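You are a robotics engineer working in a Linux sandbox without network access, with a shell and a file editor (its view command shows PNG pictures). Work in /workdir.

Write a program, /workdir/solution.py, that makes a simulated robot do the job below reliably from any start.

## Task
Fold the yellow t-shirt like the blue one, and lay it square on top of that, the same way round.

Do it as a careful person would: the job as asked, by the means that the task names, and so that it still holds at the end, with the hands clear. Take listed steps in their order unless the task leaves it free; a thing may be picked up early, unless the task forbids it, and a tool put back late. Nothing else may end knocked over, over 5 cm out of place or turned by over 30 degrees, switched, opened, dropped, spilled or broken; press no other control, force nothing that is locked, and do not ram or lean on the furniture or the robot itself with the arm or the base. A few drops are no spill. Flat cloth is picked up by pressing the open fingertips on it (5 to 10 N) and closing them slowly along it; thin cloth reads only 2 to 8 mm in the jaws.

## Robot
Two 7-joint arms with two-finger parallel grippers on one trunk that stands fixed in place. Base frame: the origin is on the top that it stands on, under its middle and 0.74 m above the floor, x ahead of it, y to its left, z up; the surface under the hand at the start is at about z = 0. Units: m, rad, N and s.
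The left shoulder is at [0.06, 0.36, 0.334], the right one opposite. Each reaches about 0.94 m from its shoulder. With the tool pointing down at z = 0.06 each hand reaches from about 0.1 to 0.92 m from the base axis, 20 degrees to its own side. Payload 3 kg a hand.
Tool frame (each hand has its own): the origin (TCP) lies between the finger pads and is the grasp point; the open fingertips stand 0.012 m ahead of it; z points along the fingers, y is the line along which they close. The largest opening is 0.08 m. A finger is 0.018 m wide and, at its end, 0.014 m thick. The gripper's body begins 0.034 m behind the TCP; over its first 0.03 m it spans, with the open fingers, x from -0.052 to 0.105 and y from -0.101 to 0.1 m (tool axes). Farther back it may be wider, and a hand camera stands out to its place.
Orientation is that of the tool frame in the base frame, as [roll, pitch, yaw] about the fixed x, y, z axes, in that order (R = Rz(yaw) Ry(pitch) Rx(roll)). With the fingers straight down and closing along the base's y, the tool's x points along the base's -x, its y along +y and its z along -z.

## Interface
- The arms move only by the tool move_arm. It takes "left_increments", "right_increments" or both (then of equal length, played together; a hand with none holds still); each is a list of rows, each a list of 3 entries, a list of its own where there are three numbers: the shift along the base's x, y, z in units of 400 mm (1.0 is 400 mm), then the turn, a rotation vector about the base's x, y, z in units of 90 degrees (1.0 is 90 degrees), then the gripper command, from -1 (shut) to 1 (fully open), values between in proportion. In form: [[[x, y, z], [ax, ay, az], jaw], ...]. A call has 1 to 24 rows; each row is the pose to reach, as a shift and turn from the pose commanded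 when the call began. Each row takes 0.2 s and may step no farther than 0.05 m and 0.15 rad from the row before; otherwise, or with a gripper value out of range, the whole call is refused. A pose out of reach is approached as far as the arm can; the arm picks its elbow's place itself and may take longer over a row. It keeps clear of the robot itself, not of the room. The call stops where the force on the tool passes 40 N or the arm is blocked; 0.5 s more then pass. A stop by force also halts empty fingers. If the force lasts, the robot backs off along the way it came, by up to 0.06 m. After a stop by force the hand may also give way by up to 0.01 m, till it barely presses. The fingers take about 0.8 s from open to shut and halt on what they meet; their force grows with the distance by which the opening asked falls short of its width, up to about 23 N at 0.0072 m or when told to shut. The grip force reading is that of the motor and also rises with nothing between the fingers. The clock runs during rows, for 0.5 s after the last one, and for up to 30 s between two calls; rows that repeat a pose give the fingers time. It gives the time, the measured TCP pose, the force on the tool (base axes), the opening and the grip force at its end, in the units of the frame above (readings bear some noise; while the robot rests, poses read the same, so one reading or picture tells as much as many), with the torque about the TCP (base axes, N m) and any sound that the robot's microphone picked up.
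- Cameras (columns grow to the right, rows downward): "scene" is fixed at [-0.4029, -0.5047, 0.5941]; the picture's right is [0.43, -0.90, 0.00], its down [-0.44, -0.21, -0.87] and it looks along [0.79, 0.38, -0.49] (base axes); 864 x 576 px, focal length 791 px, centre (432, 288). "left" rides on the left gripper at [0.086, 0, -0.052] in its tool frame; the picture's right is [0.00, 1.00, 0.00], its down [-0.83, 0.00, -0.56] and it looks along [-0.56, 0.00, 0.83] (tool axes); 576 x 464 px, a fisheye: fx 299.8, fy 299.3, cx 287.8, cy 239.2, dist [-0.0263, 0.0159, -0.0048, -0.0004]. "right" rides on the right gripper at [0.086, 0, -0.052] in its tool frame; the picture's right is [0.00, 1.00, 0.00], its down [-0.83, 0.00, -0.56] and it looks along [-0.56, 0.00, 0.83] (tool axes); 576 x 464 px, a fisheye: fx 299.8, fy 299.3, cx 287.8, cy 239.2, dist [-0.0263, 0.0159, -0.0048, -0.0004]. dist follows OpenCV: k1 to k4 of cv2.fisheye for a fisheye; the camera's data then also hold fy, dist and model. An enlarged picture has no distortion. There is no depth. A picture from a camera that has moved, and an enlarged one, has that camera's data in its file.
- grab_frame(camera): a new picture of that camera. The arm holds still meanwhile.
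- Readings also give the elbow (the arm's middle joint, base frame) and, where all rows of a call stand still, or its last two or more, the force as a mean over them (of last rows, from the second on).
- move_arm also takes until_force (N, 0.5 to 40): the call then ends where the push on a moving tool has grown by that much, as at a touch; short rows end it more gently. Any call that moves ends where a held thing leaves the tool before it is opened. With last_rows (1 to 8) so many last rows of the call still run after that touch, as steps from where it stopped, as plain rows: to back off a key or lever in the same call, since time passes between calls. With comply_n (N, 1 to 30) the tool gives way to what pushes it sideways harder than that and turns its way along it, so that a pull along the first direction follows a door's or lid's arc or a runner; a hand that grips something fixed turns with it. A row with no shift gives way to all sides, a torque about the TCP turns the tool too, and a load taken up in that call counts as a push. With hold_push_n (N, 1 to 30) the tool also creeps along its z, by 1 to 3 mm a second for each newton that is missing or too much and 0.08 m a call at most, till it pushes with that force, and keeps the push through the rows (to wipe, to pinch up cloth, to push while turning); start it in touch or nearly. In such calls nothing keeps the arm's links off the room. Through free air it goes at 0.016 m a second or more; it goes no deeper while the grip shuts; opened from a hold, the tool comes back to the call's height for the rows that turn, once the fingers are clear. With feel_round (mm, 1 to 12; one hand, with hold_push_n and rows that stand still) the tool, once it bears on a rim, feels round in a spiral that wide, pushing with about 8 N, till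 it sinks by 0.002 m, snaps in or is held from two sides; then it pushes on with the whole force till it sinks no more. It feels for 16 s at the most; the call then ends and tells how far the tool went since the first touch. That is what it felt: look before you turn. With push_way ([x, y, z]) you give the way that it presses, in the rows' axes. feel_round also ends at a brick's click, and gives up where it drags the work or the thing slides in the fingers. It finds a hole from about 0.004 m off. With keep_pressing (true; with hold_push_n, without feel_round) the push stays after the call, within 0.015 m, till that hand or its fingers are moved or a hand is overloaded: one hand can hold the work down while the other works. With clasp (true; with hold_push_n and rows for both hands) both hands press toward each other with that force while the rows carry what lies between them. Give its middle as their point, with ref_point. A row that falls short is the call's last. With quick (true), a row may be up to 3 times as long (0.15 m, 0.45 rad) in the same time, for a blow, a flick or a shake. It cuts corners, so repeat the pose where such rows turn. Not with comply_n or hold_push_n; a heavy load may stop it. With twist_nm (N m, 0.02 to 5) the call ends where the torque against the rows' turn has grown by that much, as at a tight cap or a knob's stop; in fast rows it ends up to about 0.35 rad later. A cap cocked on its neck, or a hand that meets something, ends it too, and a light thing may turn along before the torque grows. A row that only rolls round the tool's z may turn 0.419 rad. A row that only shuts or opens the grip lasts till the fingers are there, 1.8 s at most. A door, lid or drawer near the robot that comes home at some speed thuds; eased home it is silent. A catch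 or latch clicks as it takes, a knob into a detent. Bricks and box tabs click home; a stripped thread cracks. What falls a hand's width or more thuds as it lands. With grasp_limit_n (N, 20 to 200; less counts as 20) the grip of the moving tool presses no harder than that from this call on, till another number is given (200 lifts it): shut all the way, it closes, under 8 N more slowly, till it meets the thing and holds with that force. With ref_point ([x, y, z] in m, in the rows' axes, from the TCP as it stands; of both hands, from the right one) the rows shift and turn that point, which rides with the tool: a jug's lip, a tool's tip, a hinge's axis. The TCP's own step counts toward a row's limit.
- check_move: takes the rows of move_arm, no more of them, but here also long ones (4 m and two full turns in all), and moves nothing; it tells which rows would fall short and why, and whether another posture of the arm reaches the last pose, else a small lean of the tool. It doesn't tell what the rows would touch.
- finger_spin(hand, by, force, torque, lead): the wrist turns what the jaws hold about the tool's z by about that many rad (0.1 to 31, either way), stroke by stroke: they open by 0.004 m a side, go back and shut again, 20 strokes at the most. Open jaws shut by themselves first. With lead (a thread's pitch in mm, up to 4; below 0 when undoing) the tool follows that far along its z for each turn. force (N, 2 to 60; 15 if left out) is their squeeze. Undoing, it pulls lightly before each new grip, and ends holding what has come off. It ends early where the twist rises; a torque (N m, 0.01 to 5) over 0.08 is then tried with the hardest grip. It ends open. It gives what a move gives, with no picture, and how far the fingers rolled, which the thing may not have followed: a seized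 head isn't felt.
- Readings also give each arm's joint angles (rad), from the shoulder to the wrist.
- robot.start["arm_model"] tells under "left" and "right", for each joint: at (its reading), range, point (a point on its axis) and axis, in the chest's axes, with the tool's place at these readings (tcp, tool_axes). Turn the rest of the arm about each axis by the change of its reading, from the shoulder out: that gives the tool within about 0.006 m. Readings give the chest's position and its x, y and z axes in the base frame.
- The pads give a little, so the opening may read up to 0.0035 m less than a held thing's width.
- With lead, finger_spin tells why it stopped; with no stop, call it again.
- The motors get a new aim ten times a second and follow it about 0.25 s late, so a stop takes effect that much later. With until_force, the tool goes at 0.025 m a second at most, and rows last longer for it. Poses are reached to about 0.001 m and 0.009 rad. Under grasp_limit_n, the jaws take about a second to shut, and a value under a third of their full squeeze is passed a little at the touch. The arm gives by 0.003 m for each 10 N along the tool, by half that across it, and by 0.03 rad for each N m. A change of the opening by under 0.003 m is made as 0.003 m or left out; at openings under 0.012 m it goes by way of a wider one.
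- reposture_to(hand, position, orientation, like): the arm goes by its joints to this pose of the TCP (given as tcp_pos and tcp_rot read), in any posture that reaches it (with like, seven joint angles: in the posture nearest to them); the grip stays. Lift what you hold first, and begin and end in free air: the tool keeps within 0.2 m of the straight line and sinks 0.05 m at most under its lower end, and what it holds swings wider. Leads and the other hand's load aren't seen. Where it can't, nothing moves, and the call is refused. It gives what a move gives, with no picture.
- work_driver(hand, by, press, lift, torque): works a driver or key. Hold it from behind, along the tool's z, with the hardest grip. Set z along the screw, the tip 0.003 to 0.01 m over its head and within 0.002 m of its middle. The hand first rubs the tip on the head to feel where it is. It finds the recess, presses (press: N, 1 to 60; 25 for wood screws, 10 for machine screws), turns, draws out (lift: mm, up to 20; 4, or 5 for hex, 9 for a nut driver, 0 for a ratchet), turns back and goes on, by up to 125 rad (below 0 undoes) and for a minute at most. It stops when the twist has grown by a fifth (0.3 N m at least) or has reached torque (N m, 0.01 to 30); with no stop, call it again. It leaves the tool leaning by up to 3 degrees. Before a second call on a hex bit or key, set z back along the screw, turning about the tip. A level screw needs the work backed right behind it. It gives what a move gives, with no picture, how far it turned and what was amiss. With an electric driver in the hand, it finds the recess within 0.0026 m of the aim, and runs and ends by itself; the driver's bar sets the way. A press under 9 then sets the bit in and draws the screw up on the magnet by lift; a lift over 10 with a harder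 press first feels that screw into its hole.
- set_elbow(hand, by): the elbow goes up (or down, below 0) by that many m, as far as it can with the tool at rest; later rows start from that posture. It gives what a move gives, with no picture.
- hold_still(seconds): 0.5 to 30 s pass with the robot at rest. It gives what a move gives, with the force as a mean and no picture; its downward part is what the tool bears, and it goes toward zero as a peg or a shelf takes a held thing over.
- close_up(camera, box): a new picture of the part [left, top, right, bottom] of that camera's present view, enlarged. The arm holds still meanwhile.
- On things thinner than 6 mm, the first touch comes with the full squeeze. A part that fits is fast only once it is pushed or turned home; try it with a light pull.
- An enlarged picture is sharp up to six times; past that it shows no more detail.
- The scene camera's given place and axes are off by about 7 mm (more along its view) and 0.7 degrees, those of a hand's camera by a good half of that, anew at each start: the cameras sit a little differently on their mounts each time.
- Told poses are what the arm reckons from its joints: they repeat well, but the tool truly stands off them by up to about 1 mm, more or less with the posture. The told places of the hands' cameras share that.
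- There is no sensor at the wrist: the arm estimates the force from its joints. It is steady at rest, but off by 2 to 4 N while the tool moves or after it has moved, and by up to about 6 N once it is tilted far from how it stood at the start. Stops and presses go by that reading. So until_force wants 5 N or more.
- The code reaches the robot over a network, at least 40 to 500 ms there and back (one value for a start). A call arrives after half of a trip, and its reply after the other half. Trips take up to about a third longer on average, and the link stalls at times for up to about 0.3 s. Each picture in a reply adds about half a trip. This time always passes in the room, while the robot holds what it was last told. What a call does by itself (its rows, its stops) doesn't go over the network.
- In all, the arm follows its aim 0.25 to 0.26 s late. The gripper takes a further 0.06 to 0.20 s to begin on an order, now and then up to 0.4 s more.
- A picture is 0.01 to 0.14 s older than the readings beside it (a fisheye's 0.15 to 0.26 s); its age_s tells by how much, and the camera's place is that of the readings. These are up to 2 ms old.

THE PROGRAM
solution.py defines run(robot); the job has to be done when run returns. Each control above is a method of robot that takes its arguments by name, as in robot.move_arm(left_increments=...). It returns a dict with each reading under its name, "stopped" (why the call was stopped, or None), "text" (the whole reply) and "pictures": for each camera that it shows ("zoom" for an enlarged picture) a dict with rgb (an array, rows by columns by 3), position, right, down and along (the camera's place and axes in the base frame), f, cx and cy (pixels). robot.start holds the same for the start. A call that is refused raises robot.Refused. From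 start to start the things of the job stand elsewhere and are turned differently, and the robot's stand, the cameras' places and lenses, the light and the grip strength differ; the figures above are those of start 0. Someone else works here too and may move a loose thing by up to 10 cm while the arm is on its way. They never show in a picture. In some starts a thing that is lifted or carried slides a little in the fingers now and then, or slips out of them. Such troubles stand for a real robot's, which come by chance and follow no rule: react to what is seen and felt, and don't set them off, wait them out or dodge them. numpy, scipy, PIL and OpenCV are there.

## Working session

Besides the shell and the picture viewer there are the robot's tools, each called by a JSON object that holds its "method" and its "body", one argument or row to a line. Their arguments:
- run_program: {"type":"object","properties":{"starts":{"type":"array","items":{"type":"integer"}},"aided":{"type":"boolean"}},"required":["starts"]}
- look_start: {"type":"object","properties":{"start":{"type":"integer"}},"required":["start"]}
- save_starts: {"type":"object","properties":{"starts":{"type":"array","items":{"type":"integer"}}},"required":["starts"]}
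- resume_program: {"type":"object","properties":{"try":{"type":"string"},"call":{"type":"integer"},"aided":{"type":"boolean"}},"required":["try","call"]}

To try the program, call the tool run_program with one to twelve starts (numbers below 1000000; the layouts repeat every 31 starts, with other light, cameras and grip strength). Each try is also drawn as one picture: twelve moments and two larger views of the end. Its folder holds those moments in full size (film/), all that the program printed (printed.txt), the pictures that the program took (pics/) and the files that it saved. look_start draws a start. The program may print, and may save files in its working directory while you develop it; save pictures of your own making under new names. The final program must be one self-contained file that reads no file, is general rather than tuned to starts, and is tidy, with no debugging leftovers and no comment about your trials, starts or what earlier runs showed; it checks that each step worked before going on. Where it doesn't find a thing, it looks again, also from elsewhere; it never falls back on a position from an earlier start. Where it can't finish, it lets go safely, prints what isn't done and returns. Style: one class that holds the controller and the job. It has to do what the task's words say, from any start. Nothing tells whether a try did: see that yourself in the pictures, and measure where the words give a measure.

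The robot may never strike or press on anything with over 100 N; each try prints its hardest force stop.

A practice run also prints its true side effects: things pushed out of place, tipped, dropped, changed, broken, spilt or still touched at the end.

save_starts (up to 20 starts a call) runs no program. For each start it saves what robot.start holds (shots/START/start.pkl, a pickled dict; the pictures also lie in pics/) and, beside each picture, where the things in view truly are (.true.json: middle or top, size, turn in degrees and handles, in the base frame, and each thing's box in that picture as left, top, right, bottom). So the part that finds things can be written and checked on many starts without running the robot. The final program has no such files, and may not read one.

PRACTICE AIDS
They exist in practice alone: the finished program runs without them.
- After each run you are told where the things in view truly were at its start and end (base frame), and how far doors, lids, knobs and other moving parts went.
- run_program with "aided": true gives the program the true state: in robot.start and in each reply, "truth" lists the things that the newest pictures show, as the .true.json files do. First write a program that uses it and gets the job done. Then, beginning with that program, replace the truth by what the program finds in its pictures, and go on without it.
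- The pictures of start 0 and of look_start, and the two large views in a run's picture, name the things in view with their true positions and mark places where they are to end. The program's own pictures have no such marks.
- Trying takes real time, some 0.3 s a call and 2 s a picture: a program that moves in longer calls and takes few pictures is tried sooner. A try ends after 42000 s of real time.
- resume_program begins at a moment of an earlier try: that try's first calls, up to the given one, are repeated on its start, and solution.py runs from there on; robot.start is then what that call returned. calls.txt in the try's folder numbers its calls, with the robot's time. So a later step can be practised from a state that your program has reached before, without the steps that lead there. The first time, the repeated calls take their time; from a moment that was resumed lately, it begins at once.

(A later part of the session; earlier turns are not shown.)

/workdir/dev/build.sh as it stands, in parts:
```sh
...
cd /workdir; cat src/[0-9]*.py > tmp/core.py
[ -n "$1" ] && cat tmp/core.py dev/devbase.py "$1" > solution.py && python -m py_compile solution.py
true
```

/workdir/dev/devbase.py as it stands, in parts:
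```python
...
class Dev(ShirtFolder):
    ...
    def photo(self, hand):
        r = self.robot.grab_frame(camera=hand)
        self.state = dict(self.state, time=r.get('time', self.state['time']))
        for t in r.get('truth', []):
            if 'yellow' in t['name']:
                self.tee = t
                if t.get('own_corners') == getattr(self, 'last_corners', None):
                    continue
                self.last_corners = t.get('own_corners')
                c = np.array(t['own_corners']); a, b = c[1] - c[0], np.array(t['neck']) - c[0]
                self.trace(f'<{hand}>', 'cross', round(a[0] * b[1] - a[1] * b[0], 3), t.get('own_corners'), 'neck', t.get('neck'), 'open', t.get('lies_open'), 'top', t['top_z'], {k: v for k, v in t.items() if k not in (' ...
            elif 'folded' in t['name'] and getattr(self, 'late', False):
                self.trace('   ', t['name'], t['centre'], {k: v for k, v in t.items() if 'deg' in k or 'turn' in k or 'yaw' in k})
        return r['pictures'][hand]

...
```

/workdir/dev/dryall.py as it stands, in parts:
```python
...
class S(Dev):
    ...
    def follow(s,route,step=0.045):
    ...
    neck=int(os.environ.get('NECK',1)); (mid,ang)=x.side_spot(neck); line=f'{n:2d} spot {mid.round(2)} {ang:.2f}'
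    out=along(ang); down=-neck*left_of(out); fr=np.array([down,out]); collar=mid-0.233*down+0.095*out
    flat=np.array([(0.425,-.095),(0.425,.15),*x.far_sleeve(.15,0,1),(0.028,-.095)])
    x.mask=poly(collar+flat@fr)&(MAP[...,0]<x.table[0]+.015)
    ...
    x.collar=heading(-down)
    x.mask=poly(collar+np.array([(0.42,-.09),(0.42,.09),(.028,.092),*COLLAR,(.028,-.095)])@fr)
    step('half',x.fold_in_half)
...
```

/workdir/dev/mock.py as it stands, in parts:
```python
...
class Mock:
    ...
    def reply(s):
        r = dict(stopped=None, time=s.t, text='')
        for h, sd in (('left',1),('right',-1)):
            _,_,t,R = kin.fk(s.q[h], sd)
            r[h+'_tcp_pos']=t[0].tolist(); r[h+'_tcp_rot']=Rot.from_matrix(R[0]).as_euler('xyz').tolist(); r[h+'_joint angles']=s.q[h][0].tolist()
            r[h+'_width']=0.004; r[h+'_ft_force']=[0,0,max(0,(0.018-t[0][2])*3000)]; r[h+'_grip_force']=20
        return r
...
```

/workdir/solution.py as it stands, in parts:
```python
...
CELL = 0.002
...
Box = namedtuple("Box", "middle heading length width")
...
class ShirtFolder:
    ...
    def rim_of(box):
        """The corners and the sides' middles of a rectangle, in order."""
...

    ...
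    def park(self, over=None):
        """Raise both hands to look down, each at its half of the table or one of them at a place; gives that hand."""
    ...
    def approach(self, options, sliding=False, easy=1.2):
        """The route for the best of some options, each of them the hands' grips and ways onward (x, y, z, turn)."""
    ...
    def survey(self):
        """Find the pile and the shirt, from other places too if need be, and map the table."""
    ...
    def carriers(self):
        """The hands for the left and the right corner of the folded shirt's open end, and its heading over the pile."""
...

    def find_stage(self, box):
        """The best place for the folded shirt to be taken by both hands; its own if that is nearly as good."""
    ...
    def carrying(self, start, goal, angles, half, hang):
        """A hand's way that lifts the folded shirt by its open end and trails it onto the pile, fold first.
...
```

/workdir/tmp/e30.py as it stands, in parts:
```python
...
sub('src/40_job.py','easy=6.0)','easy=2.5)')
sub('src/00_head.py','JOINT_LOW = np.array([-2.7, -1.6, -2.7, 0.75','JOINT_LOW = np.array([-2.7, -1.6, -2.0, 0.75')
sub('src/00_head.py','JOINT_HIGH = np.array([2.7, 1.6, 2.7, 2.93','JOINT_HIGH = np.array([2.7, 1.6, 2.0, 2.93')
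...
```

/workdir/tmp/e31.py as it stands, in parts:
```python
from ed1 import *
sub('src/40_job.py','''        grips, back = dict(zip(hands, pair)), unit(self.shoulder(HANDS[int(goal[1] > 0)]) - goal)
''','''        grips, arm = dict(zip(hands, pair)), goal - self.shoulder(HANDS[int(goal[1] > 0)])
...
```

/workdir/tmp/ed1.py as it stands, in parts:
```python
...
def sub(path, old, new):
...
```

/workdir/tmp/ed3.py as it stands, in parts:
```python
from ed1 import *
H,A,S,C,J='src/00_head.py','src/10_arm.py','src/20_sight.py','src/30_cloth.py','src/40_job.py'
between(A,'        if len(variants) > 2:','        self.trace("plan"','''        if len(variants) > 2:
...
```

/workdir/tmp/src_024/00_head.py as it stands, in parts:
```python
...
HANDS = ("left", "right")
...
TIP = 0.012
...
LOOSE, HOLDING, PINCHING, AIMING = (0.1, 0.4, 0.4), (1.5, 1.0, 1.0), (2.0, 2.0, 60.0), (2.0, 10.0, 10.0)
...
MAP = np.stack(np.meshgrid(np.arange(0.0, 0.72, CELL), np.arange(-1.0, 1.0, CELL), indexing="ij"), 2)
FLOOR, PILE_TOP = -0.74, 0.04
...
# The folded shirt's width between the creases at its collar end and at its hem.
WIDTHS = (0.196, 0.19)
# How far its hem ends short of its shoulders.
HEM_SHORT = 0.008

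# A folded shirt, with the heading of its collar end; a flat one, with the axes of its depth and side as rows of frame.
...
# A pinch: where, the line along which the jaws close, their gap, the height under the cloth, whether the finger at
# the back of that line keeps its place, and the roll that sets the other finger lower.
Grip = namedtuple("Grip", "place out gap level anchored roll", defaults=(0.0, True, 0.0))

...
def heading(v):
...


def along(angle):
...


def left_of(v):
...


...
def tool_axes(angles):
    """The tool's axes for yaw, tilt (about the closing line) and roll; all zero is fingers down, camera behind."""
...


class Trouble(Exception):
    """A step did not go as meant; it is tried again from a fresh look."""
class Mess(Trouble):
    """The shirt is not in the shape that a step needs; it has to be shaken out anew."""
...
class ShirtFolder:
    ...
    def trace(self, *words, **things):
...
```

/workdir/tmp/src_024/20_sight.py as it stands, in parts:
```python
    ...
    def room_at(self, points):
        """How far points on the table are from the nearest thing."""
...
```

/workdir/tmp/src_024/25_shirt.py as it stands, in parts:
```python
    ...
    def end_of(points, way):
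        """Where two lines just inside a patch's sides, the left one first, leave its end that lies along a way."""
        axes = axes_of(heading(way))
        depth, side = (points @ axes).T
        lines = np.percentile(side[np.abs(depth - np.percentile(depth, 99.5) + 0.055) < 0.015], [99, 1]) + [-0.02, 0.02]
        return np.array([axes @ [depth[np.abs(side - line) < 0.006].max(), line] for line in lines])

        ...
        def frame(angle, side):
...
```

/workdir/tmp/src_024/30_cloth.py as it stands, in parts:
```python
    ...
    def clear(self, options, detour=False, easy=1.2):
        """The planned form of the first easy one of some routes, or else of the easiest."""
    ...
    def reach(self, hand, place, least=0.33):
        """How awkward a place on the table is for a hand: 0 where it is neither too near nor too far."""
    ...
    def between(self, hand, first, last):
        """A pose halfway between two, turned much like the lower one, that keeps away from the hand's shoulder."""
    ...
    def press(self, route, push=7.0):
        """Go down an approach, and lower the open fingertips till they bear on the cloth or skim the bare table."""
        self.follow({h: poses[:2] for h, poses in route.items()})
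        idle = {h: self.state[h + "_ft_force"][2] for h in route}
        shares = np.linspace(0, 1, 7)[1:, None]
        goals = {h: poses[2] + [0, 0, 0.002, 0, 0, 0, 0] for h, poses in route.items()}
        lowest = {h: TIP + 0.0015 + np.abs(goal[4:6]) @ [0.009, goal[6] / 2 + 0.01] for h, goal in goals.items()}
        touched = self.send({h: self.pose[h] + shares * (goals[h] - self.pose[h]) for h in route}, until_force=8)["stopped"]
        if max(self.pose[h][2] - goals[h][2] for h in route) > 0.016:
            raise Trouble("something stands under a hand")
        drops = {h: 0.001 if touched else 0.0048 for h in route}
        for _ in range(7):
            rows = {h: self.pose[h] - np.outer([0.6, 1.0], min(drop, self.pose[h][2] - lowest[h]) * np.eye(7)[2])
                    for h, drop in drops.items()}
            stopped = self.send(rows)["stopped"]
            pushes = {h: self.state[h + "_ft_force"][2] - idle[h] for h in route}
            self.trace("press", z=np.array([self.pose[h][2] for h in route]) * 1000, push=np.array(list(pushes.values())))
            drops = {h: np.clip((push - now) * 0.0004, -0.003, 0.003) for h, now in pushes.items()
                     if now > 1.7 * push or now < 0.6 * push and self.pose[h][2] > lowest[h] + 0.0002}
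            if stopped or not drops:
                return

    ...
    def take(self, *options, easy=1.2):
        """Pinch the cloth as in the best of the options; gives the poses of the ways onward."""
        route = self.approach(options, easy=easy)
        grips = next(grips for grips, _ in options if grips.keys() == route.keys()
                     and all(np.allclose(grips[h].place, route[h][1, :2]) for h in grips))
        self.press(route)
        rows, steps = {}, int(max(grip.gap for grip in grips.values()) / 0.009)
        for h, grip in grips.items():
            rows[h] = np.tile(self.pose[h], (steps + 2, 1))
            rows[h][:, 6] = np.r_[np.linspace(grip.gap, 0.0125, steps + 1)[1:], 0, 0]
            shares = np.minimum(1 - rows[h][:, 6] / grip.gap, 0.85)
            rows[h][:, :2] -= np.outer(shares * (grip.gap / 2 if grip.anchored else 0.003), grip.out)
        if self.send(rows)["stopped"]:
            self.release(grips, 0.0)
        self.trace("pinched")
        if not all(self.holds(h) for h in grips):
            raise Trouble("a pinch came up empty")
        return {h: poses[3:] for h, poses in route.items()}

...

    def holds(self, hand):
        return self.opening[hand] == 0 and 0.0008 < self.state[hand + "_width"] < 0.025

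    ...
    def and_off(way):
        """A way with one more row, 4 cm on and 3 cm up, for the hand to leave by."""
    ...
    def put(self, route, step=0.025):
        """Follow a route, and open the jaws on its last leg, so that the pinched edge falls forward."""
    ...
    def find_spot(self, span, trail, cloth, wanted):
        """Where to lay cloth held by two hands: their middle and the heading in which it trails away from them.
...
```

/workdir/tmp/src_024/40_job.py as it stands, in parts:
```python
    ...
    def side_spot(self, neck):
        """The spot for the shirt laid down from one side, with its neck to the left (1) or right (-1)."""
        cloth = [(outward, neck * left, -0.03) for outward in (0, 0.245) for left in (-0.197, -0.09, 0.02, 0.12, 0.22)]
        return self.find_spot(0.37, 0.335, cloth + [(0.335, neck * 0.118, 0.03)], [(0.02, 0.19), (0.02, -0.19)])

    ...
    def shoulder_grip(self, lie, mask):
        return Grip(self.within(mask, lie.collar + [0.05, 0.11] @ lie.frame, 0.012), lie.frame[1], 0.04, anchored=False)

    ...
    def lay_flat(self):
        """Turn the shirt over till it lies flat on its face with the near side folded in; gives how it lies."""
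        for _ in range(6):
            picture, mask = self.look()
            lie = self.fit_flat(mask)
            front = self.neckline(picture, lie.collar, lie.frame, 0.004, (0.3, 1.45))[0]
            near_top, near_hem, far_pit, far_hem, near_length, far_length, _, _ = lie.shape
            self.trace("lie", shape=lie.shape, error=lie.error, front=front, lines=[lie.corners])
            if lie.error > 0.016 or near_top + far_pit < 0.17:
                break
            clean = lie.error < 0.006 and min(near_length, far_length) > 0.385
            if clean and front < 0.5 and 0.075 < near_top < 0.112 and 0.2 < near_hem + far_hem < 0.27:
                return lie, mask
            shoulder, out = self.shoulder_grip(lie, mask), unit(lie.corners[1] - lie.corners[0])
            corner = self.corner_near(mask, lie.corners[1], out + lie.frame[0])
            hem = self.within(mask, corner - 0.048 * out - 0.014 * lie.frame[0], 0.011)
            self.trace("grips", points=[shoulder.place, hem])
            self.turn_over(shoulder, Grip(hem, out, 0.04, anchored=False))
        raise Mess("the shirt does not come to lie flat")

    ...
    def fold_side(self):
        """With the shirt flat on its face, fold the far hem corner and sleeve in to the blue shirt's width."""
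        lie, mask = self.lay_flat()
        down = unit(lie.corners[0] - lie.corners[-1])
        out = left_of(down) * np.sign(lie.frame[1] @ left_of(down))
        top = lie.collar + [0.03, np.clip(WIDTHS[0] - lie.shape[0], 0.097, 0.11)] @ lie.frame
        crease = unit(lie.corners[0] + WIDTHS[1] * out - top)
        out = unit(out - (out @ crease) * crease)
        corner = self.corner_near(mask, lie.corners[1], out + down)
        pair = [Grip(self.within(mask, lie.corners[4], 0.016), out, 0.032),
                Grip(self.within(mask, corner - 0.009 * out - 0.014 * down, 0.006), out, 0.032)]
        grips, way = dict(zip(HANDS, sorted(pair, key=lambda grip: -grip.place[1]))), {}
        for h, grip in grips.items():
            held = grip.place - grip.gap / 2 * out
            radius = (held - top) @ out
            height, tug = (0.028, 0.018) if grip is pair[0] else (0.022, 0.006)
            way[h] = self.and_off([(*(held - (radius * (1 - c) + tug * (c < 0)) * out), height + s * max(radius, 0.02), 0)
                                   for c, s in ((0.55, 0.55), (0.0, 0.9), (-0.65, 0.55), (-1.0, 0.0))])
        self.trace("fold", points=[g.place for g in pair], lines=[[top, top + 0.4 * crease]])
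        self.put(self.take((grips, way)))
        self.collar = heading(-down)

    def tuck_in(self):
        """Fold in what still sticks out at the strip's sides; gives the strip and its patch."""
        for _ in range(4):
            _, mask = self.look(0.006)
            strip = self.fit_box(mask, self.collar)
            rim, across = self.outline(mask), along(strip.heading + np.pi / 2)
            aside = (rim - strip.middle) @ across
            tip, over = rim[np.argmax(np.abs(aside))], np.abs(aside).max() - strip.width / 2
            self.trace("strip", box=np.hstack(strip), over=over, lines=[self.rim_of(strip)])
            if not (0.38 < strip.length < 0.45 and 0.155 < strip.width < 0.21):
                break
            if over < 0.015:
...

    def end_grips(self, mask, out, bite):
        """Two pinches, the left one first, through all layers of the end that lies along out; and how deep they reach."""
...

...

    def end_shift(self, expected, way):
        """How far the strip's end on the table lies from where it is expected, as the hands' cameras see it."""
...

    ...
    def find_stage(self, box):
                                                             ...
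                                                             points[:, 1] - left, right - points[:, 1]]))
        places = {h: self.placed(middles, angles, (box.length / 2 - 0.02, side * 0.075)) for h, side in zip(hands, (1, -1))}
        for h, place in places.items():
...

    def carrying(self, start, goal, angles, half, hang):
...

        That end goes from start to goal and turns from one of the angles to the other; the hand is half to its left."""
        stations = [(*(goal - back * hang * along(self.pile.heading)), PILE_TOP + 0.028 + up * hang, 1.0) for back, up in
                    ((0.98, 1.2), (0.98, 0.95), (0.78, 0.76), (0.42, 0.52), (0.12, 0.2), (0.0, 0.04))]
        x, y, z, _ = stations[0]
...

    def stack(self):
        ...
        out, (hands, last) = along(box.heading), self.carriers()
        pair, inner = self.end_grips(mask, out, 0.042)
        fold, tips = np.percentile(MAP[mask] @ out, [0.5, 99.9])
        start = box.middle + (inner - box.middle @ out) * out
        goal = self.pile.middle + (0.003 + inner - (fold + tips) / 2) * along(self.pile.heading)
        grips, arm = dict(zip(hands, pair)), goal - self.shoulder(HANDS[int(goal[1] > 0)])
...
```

View /workdir/tmp/a.png

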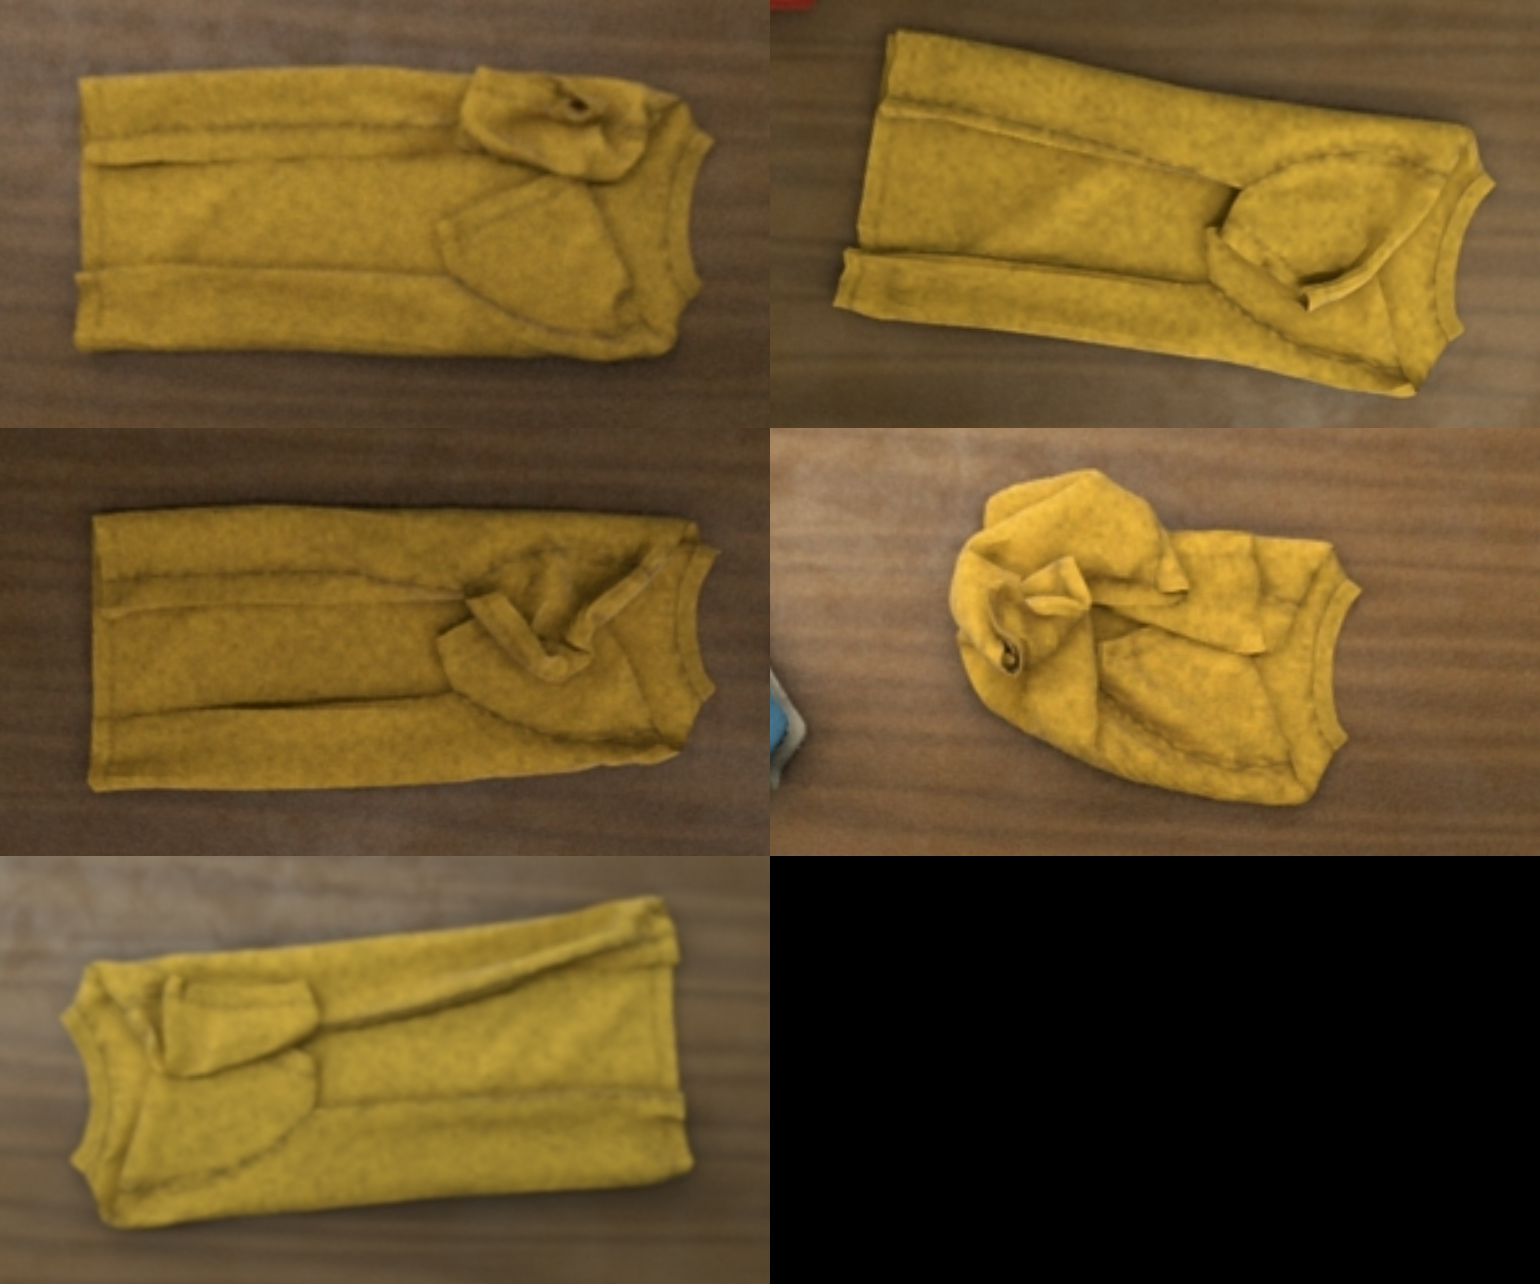

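```bash
cd /workdir && cat > tmp/e32.py <<'EOF'
from ed1 import *
H,C,J,S='src/00_head.py','src/30_cloth.py','src/40_job.py','src/25_shirt.py'
sub(H,'WIDTHS = (0.196, 0.19)','WIDTHS = (0.18, 0.176)')
sub(H,'''# How far its hem ends short of its shoulders.
HEM_SHORT = 0.008
''','''# How far its hem is laid short of its shoulders, with the collar down and with the collar up.
HEM_SHORT = (0.03, 0.022)
''')
sub(H,'''# the back of that line keeps its place, and the roll that sets the other finger lower.
Grip = namedtuple("Grip", "place out gap level anchored roll", defaults=(0.0, True, 0.0))''',
'''# the back of that line keeps its place, the roll that sets the other finger lower, and the least that it must catch.
Grip = namedtuple("Grip", "place out gap level anchored roll least", defaults=(0.0, True, 0.0, 0.0008))''')
sub(C,'''        lowest = {h: TIP + 0.0015 + np.abs(goal[4:6]) @ [0.009, goal[6] / 2 + 0.01] for h, goal in goals.items()}
''','''        lowest = {h: 0.0015 + np.abs(tool_axes(goal[3:6])[2]) @ [0.009, goal[6] / 2 + 0.01, TIP] for h, goal in goals.items()}
''')
sub(C,'''        if not all(self.holds(h) for h in grips):
            raise Trouble("a pinch came up empty")
''','''        if not all(self.holds(h, grip.least) for h, grip in grips.items()):
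            self.put({h: self.pose[h] + np.outer([0, 1], [*(0.03 * grip.out), 0.03, 0, 0, 0, 0]) for h, grip in grips.items()})
            raise Trouble("a pinch caught too little")
''')
sub(C,'''    def holds(self, hand):
        return self.opening[hand] == 0 and 0.0008 < self.state[hand + "_width"] < 0.025''','''    def holds(self, hand, least=0.0008):
        return self.opening[hand] == 0 and least < self.state[hand + "_width"] < 0.025''')
sub(J,'lie.collar + [0.05, 0.11] @ lie.frame','lie.collar + [0.05, 0.101] @ lie.frame')
sub(J,'''            if clean and front < 0.5 and 0.075 < near_top < 0.112 and 0.2 < near_hem + far_hem < 0.27:''',
'''            if clean and front < 0.5 and 0.072 < near_top < 0.102 and 0.212 < near_hem + far_hem < 0.26:''')
sub(J,'corner - 0.048 * out - 0.014 * lie.frame[0]','corner - 0.064 * out - 0.014 * lie.frame[0]')
sub(J,'np.clip(WIDTHS[0] - lie.shape[0], 0.097, 0.11)','np.clip(WIDTHS[0] - lie.shape[0], 0.086, 0.1)')
sub(J,'if not (0.38 < strip.length < 0.45 and 0.155 < strip.width < 0.21):','if not (0.402 < strip.length < 0.45 and 0.155 < strip.width < 0.197):')
sub(J,'''for outward in (0, 0.245) for left in (-0.197, -0.09, 0.02, 0.12, 0.22)]
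        return self.find_spot(0.37, 0.335, cloth + [(0.335, neck * 0.118, 0.03)]''','''for outward in (0, 0.235) for left in (-0.197, -0.09, 0.02, 0.12, 0.22)]
        return self.find_spot(0.37, 0.33, cloth + [(0.325, neck * 0.118, 0.025)]''')
between(J,'    def end_grips(','    def end_shift(','''    def end_grips(self, mask, out, bite, thickness):
        """Two pinches, the left one first, through all layers of the end that lies along out; and how deep they reach."""
        ends = self.end_of(MAP[mask], out)
        inner = (ends @ out).min() - bite
        gaps = np.minimum(ends @ out - inner + 0.008, 0.08)
        return [Grip(end + (inner + gap / 2 - end @ out) * out, out, gap, 0.8 * thickness, True, thickness / (gap + 0.014),
                     0.7 * thickness) for end, gap in zip(ends, gaps)], inner

    def fold_in_half(self):
        """Carry the strip's nearer end over to its other one, having drawn it in till both hands reach that far."""
        strip, mask = self.tuck_in()
        self.face_up = strip.middle[1] * np.sin(strip.heading) < -0.04
        out = along(strip.heading + np.pi * (not self.face_up))
        pair, inner = self.end_grips(mask, out, 0.03, 0.0027)
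        rest = self.end_of(MAP[mask], -out)
        landing = rest.mean(0) + (0.022 + (-HEM_SHORT[1] if self.face_up else HEM_SHORT[0])) * out
        radius, aside = (inner - landing @ out) / 2, (landing - (pair[0].place + pair[1].place) / 2) @ left_of(out)
        pulls = np.maximum(abs(landing[1]) - np.array([0.225, 0.25, 0.275, 0.2]), 0.0) / abs(out[1])
        crease = landing + (radius + 0.01) * out + np.outer([-0.09, 0, 0.09], left_of(out))
        options = []
        for order, pull in product((1, -1), sorted(pulls, key=lambda pull: -min(self.room_at(crease + pull * out).min(), 0.015))):
            stations = [(0.3 * pull - 0.015, 0.075, 0), (pull + min(pull, 0.028) - 0.045, 0.13, 0)]
            stations += [(pull - (1 - c) * radius, 0.03 + s * radius, (1 - c) / 2)
                         for c, s in ((-0.1, 0.86), (-0.55, 0.58), (-0.9, 0.2), (-1.0, 0.0))]
            grips = dict(zip(HANDS[::order], pair))
            options.append((grips, {h: self.and_off([(*(grip.place + (ahead - grip.gap / 2) * out + share * aside * left_of(out)),
                                                      height, 0) for ahead, height, share in stations])
                                    for h, grip in grips.items()}))
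        self.trace("half", up=self.face_up, landing=landing, radius=radius, points=[*(g.place for g in pair), *rest])
        route = self.take(*options[:5], easy=3.0)
        rest += np.mean([route[h][-2, :2] for h in HANDS], 0) - landing
        shift = np.zeros(2)
        for first in (0, 1, 1):
            for poses in route.values():
                poses[1, :2] -= (shift @ out) * out
            self.follow({h: poses[first:3] for h, poses in route.items()}, 0.03)
            if not all(self.holds(h) for h in HANDS):
                raise Mess("the shirt slipped from the fingers")
            shift = self.end_shift(rest, -out)
            if shift @ out > -0.018:
                break
        route = {h: poses[3:] + np.outer([0.6, 1, 1, 1], np.r_[shift, np.zeros(5)]) for h, poses in route.items()}
        self.put(self.clear([(route, [HOLDING] * 4)]))
        self.shirt_at, self.collar = rest.mean(0) + shift + 0.1 * out, heading(-out)

''')
sub(S,'[99, 1]) + [-0.02, 0.02]','[99, 1]) + [-0.023, 0.023]')
sub(J,'''        stations = [(*(goal - back * hang * along(self.pile.heading)), PILE_TOP + 0.028 + up * hang, 1.0) for back, up in
                    ((0.98, 1.2), (0.98, 0.95), (0.78, 0.76), (0.42, 0.52), (0.12, 0.2), (0.0, 0.04))]''',
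'''        stations = [(*(goal - back * hang * along(self.pile.heading)), PILE_TOP + 0.028 + up * hang, 1.0) for back, up in
                    ((1.08, 1.2), (1.08, 0.95), (0.84, 0.76), (0.46, 0.5), (0.16, 0.17), (0.0, 0.02))]''')
sub(J,'pair, inner = self.end_grips(mask, out, 0.042)','pair, inner = self.end_grips(mask, out, 0.02 + HEM_SHORT[int(self.face_up)], 0.007)')
sub(J,'goal = self.pile.middle + (0.003 + inner - (fold + tips) / 2) * along(self.pile.heading)','goal = self.pile.middle + (0.01 + inner - (fold + tips) / 2) * along(self.pile.heading)')
sub(J,'side * 0.075))','side * 0.07))')
sub('dev/devbase.py',"'top', t['top_z'],","'top', t['top_z'], 'rect', np.array(t['corners'])[:, :2].tolist() if t['top_z'] > 0.06 and 'corners' in t else '',")
EOF
PYTHONPATH=tmp python tmp/e32.py && dev/build.sh dev/e12.py && sed -i 's/(0.42,-.09),(0.42,.09),(.028,.092),\*COLLAR,(.028,-.095)/(0.42,-.087),(0.42,.089),(.028,.09),*COLLAR,(.028,-.088)/; s/collar=mid-0.233\*down+0.095\*out/collar=mid-0.233*down+0.088*out/; s/flat=np.array(\[(0.425,-.095),(0.425,.15),\*x.far_sleeve(.15,0,1),(0.028,-.095)\])/flat=np.array([(0.425,-.088),(0.425,.15),*x.far_sleeve(.15,0,1),(0.028,-.088)])/' dev/dryall.py && sed -i "s/r\[h+'_width'\]=0.004/r[h+'_width']=0.006/" dev/mock.py && time (NECK=1 dev/dryall.sh dryall 3 29 8 25 6 12 | cut -c1-520;  NECK=-1 dev/dryall.sh dryall 29 21 19 9 | cut -c1-520)
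```

```text
 3 spot [ 0.23 -0.32] 0.10 | half 0.2 7.7 0.0 cost 7.7 worst 3 tilt 0.88 noway 0 3s up=True at [ 0.3  -0.13] | stack 0.1 0.0 0.0 st[0.06, 0.39, -0.15, -1.67, -0.2] 0.1 0.1 st[0.04, 0.39, -0.15, -1.67, 0.0] 2.7 off 0.000 end [-1.7, 0.1, -0.3, 1.5, -0.1, 0.0] c [2.7] cost 2.7 worst 1 tilt 0.70 noway 0 6s
 6 spot [0.27 0.31] -0.00 | half 0.1 6.2 0.0 cost 6.2 worst 7 tilt 0.73 noway 0 3s up=False at [0.36 0.18] | stack 0.1 0.0 0.0 st[0.03, 0.47, 0.04, -3.11, 1.6] 0.1 0.0 st[0.0, 0.47, 0.04, -3.11, 0.0] 4.8 off 0.000 end [-1.0, -0.2, -0.1, 2.2, -0.1, 0.1] c [4.8] cost 4.8 worst 3 tilt 0.43 noway 0 6s
 8 spot [ 0.22 -0.33] 0.10 | half 0.1 8.0 0.0 cost 8.0 worst 3 tilt 0.83 noway 0 3s up=True at [ 0.29 -0.13] | stack 0.1 0.0 0.0 st[0.06, 0.38, -0.15, -1.67, -0.2] 0.1 0.1 st[0.04, 0.38, -0.15, -1.67, 0.0] 10.3 off 0.000 end [-1.3, 0.4, -0.4, 1.8, -0.7, 0.0] c [10.3] cost 10.3 worst 8 tilt 0.76 noway 0 7s
12 spot [ 0.27 -0.07] -0.00 | half 0.1 10.2 0.0 cost 10.2 worst 6 tilt 0.85 noway 0 12s up=True at [ 0.36 -0.16] | stack 0.1 0.0 0.0 st[0.03, 0.36, -0.16, 0.03, 1.6] 0.1 0.1 st[0.01, 0.36, -0.16, 0.04, 0.0] 5.3 off 0.000 end [-1.0, -0.4, -0.0, 2.1, -0.2, -0.4] c [5.3] cost 5.3 worst 2 tilt 0.63 noway 0 7s
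25 spot [ 0.19 -0.36] 0.10 | half 0.1 9.1 0.1 cost 9.1 worst 4 tilt 0.90 noway 0 3s up=True at [ 0.26 -0.13] | stack 0.2 0.0 0.0 st[0.08, 0.35, -0.11, -1.47, 0.0] 0.1 0.1 st[0.06, 0.35, -0.11, -1.47, 0.0] 11.2 off 0.020 end [-2.0, -0.4, -0.6, 1.0, 0.0, 0.2] c [16.8, 11.2] cost 11.2 worst 7 tilt 0.89 noway 0 10s
29 spot [ 0.23 -0.32] 0.10 | half 0.1 7.8 0.0 cost 7.8 worst 4 tilt 0.73 noway 0 2s up=True at [ 0.3  -0.15] | stack 0.1 0.0 0.0 st[0.08, 0.39, -0.19, -1.67, -0.2] 0.1 0.1 st[0.06, 0.39, -0.19, -1.67, 0.0] 4.0 off 0.000 end [-2.1, -0.1, -0.4, 1.2, -0.2, 0.1] c [4.0] cost 4.0 worst 3 tilt 0.78 noway 0 5s
 9 spot [ 0.21 -0.37] -0.05 | half 0.1 6.6 0.1 cost 6.6 worst 3 tilt 0.65 noway 0 2s up=False at [ 0.31 -0.18] | stack 0.1 0.0 0.0 st[0.03, 0.34, -0.12, -0.02, 1.6] 0.1 0.1 st[0.0, 0.34, -0.12, -0.02, 0.0] 2.8 off 0.000 end [-1.5, -0.1, -0.5, 1.7, -0.2, -0.0] c [2.8] cost 2.8 worst 4 tilt 0.62 noway 0 4s
19 spot [0.21 0.36] -0.00 | half 0.1 8.5 0.1 cost 8.5 worst 6 tilt 0.84 noway 0 2s up=True at [0.3  0.13] | stack 0.1 0.0 0.0 st[0.03, 0.36, 0.13, 0.17, -1.4] 0.1 0.1 st[0.0, 0.36, 0.13, 0.17, 0.0] 12.1 off 0.000 end [-4.2, 0.4, -0.1, 2.0, -0.4, 0.3] c [12.1] cost 12.1 worst 8 tilt 0.63 noway 0 7s
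21 spot [ 0.22 -0.36] -0.05 | half 0.1 3.0 0.0 cost 3.0 worst 2 tilt 0.57 noway 0 3s up=False at [ 0.32 -0.18] | stack 0.1 0.0 0.0 st[0.03, 0.36, -0.12, -0.22, 1.4] 0.1 0.2 st[0.0, 0.36, -0.12, -0.22, 0.0] 9.7 off 0.020 end [-1.5, 0.5, -0.5, 1.5, -0.4, 0.1] c [18.4, 9.7] cost 9.7 worst 8 tilt 0.60 noway 0 19s
29 spot [ 0.22 -0.36] -0.05 | half 0.1 3.3 0.0 cost 3.3 worst 3 tilt 0.52 noway 0 3s up=False at [ 0.32 -0.2 ] | stack 0.1 0.0 0.0 st[0.03, 0.36, -0.18, -0.02, 1.6] 0.1 0.2 st[0.01, 0.36, -0.18, -0.02, 0.0] 10.8 off 0.000 end [-2.1, -0.5, -0.4, 4.2, 0.3, 0.0] c [10.8] cost 10.8 worst 7 tilt 0.54 noway 0 7s
real	1m31.217s
user	2m22.784s
sys	0m3.247s
```

```bash
cd /workdir && cat > tmp/far.py <<'EOF'
import sys, os, time; sys.path[:0]=['/workdir/dev','/workdir']
import numpy as np, cv2
from mock import Mock
from solution import *
def poly(c):
    m=np.zeros(MAP.shape[:2],np.uint8); cv2.fillPoly(m,[np.round(((np.array(c)-MAP[0,0])/CELL)[:,::-1]).astype(np.int32)],1); return m>0
class S(ShirtFolder):
    def plan(s,*a,**k):
        s.cost,r=super().plan(*a,**k); return s.cost,r
for n in (10,0,28,20,12):
  for up in (True,False):
    x=S(Mock(n)); x.survey(); x.face_up=up
    box=x.find_stage(Box(np.array([.36,-.16]),-1.57 if up else 1.57,.215,.185)); x.park(box.middle)
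    mask=poly(x.rim_of(box)); out,(hands,last)=along(box.heading),x.carriers()
    pair,inner=x.end_grips(mask,out,.045,.007); fold,tips=np.percentile(MAP[mask]@out,[.5,99.9])
    start=box.middle+(inner-box.middle@out)*out; goal=x.pile.middle+(.01+inner-(fold+tips)/2)*along(x.pile.heading); grips=dict(zip(hands,pair))
    print(n,up,'pile',np.hstack(x.pile).round(2),'stage',np.hstack(box).round(2),flush=True)
    for dy in (0,.03,.06,.09):
        line=f'  dy {dy:.2f}:'
        for dx in (0,.03,.06,.1,.14):
            way={h:x.carrying(start,goal+[dx,dy],(box.heading,last),(g.place-start)@left_of(out),inner-fold) for h,g in grips.items()}
            x.park=lambda *a:None
            try: r=x.approach([(grips,way)]); line+=f' {x.cost:6.1f}'
            except NoWay: line+='     --'
        print(line,flush=True)
EOF
cp -r src tmp/src_025; export OMP_NUM_THREADS=1 OPENBLAS_NUM_THREADS=1; nohup nice python tmp/far.py > tmp/far.txt 2>&1 &
sleep 20; cat tmp/far.txt
```

```text
10 True pile [ 0.16 -0.59  0.04  0.21  0.17] stage [ 0.38 -0.16 -0.17  0.22  0.18]
```

{"method": "run_program", "body": {
  "starts": [8,29,25,19,5,11],
  "aided": true
}}

```text
start 8: the program ran to its end; ended at 537 s after 233 calls; force stops 0; side effects: none; picture: runs/025_start8/film.png
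truly, at the start (base frame, m): yellow t-shirt middle [0.235, -0.119, 0.022], its own corners (two of the hem, then the upper outer ends) [[0.289, -0.106, 0.003], [0.23, -0.124, 0.002], [0.215, -0.052, 0.001], [0.256, -0.24, 0.001]], the middle of its top edge [0.183, -0.144, 0.002], 22% lying open
truly, at the end (base frame, m): yellow t-shirt middle [0.276, 0.107, 0.055], its own corners (two of the hem, then the upper outer ends) [[0.168, 0.05, 0.07], [0.137, 0.128, 0.05], [0.229, 0.106, 0.047], [0.255, 0.14, 0.059]], the middle of its top edge [0.234, 0.068, 0.082], 28% lying open
Done: the yellow shirt lies folded on the blue one.

start 29: the program ran to its end; ended at 603 s after 226 calls; force stops 0; side effects: none; picture: runs/025_start29/film.png
truly, at the start (base frame, m): yellow t-shirt middle [0.227, -0.143, 0.022], its own corners (two of the hem, then the upper outer ends) [[0.281, -0.128, 0.003], [0.222, -0.148, 0.002], [0.205, -0.076, 0.001], [0.25, -0.263, 0.002]], the middle of its top edge [0.176, -0.169, 0.002], 22% lying open; folded blue t-shirt middle [0.227, 0.073, 0.031], turned 58.0 degrees
truly, at the end (base frame, m): yellow t-shirt middle [0.394, -0.204, 0.013], its own corners (two of the hem, then the upper outer ends) [[0.489, -0.244, 0.021], [0.467, -0.113, 0.003], [0.445, -0.132, 0.012], [0.447, -0.163, 0.006]], the middle of its top edge [0.502, -0.218, 0.002], 27% lying open

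start 25: the program ran to its end; ended at 547 s after 226 calls; force stops 1, the hardest at 53 N; side effects: none; picture: runs/025_start25/film.png
truly, at the start (base frame, m): yellow t-shirt middle [0.257, -0.19, 0.022], its own corners (two of the hem, then the upper outer ends) [[0.31, -0.172, 0.003], [0.253, -0.195, 0.002], [0.232, -0.124, 0.001], [0.288, -0.309, 0.002]], the middle of its top edge [0.208, -0.219, 0.002], 22% lying open
truly, at the end (base frame, m): yellow t-shirt middle [0.222, 0.149, 0.056], its own corners (two of the hem, then the upper outer ends) [[0.122, 0.186, 0.049], [0.149, 0.253, 0.053], [0.239, 0.261, 0.051], [0.222, 0.169, 0.062]], the middle of its top edge [0.166, 0.207, 0.052], 25% lying open
Done: the yellow shirt lies folded on the blue one.

start 19: the program ran to its end; ended at 730 s after 322 calls; force stops 0; side effects: none; picture: runs/025_start19/film.png
truly, at the start (base frame, m): yellow t-shirt middle [0.187, 0.121, 0.022], its own corners (two of the hem, then the upper outer ends) [[0.133, 0.111, 0.003], [0.193, 0.125, 0.002], [0.204, 0.053, 0.001], [0.173, 0.243, 0.002]], the middle of its top edge [0.24, 0.143, 0.002], 22% lying open; wooden peg middle [0.466, 0.69, 0.012], turned -87.0 degrees; wooden peg middle [0.49, 0.69, 0.012], turned 88.0 degrees; peg tin middle [0.49, 0.69, 0.018], turned -90.0 degrees; wooden peg middle [0.513, 0.69, 0.012], turned -92.0 degrees
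truly, at the end (base frame, m): yellow t-shirt middle [0.181, -0.135, 0.056], its own corners (two of the hem, then the upper outer ends) [[0.239, -0.038, 0.043], [0.182, -0.072, 0.043], [0.19, -0.153, 0.044], [0.12, -0.122, 0.059]], the middle of its top edge [0.302, -0.132, 0.046], 29% lying open

start 5: the program ran to its end; ended at 356 s after 161 calls; force stops 0; side effects: none; picture: runs/025_start5/film.png
truly, at the start (base frame, m): yellow t-shirt middle [0.292, -0.061, 0.022], its own corners (two of the hem, then the upper outer ends) [[0.336, -0.028, 0.003], [0.289, -0.068, 0.002], [0.246, -0.008, 0.001], [0.36, -0.164, 0.002]], the middle of its top edge [0.255, -0.106, 0.002], 22% lying open; folded blue t-shirt middle [0.314, 0.233, 0.031], turned 82.0 degrees; folded white t-shirt middle [0.304, 0.237, 0.01], turned 79.0 degrees
truly, at the end (base frame, m): yellow t-shirt middle [0.321, 0.235, 0.053], its own corners (two of the hem, then the upper outer ends) [[0.22, 0.229, 0.052], [0.226, 0.28, 0.054], [0.282, 0.286, 0.051], [0.301, 0.293, 0.062]], the middle of its top edge [0.225, 0.257, 0.063], 26% lying open
Done: the yellow shirt lies folded on the blue one.

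start 11: the program ran to its end; ended at 359 s after 156 calls; force stops 0; side effects: none; picture: runs/025_start11/film.png
truly, at the start (base frame, m): yellow t-shirt middle [0.149, -0.141, 0.022], its own corners (two of the hem, then the upper outer ends) [[0.098, -0.163, 0.003], [0.154, -0.136, 0.002], [0.18, -0.204, 0.001], [0.109, -0.025, 0.002]], the middle of its top edge [0.196, -0.108, 0.002], 22% lying open; folded blue t-shirt middle [0.305, -0.464, 0.031], turned -122.0 degrees; folded white t-shirt middle [0.313, -0.461, 0.01], turned -124.0 degrees
truly, at the end (base frame, m): yellow t-shirt middle [0.295, -0.458, 0.054], its own corners (two of the hem, then the upper outer ends) [[0.392, -0.501, 0.049], [0.351, -0.553, 0.051], [0.307, -0.431, 0.056], [0.305, -0.516, 0.056]], the middle of its top edge [0.376, -0.52, 0.051], 26% lying open
Done: the yellow shirt lies folded on the blue one.
```

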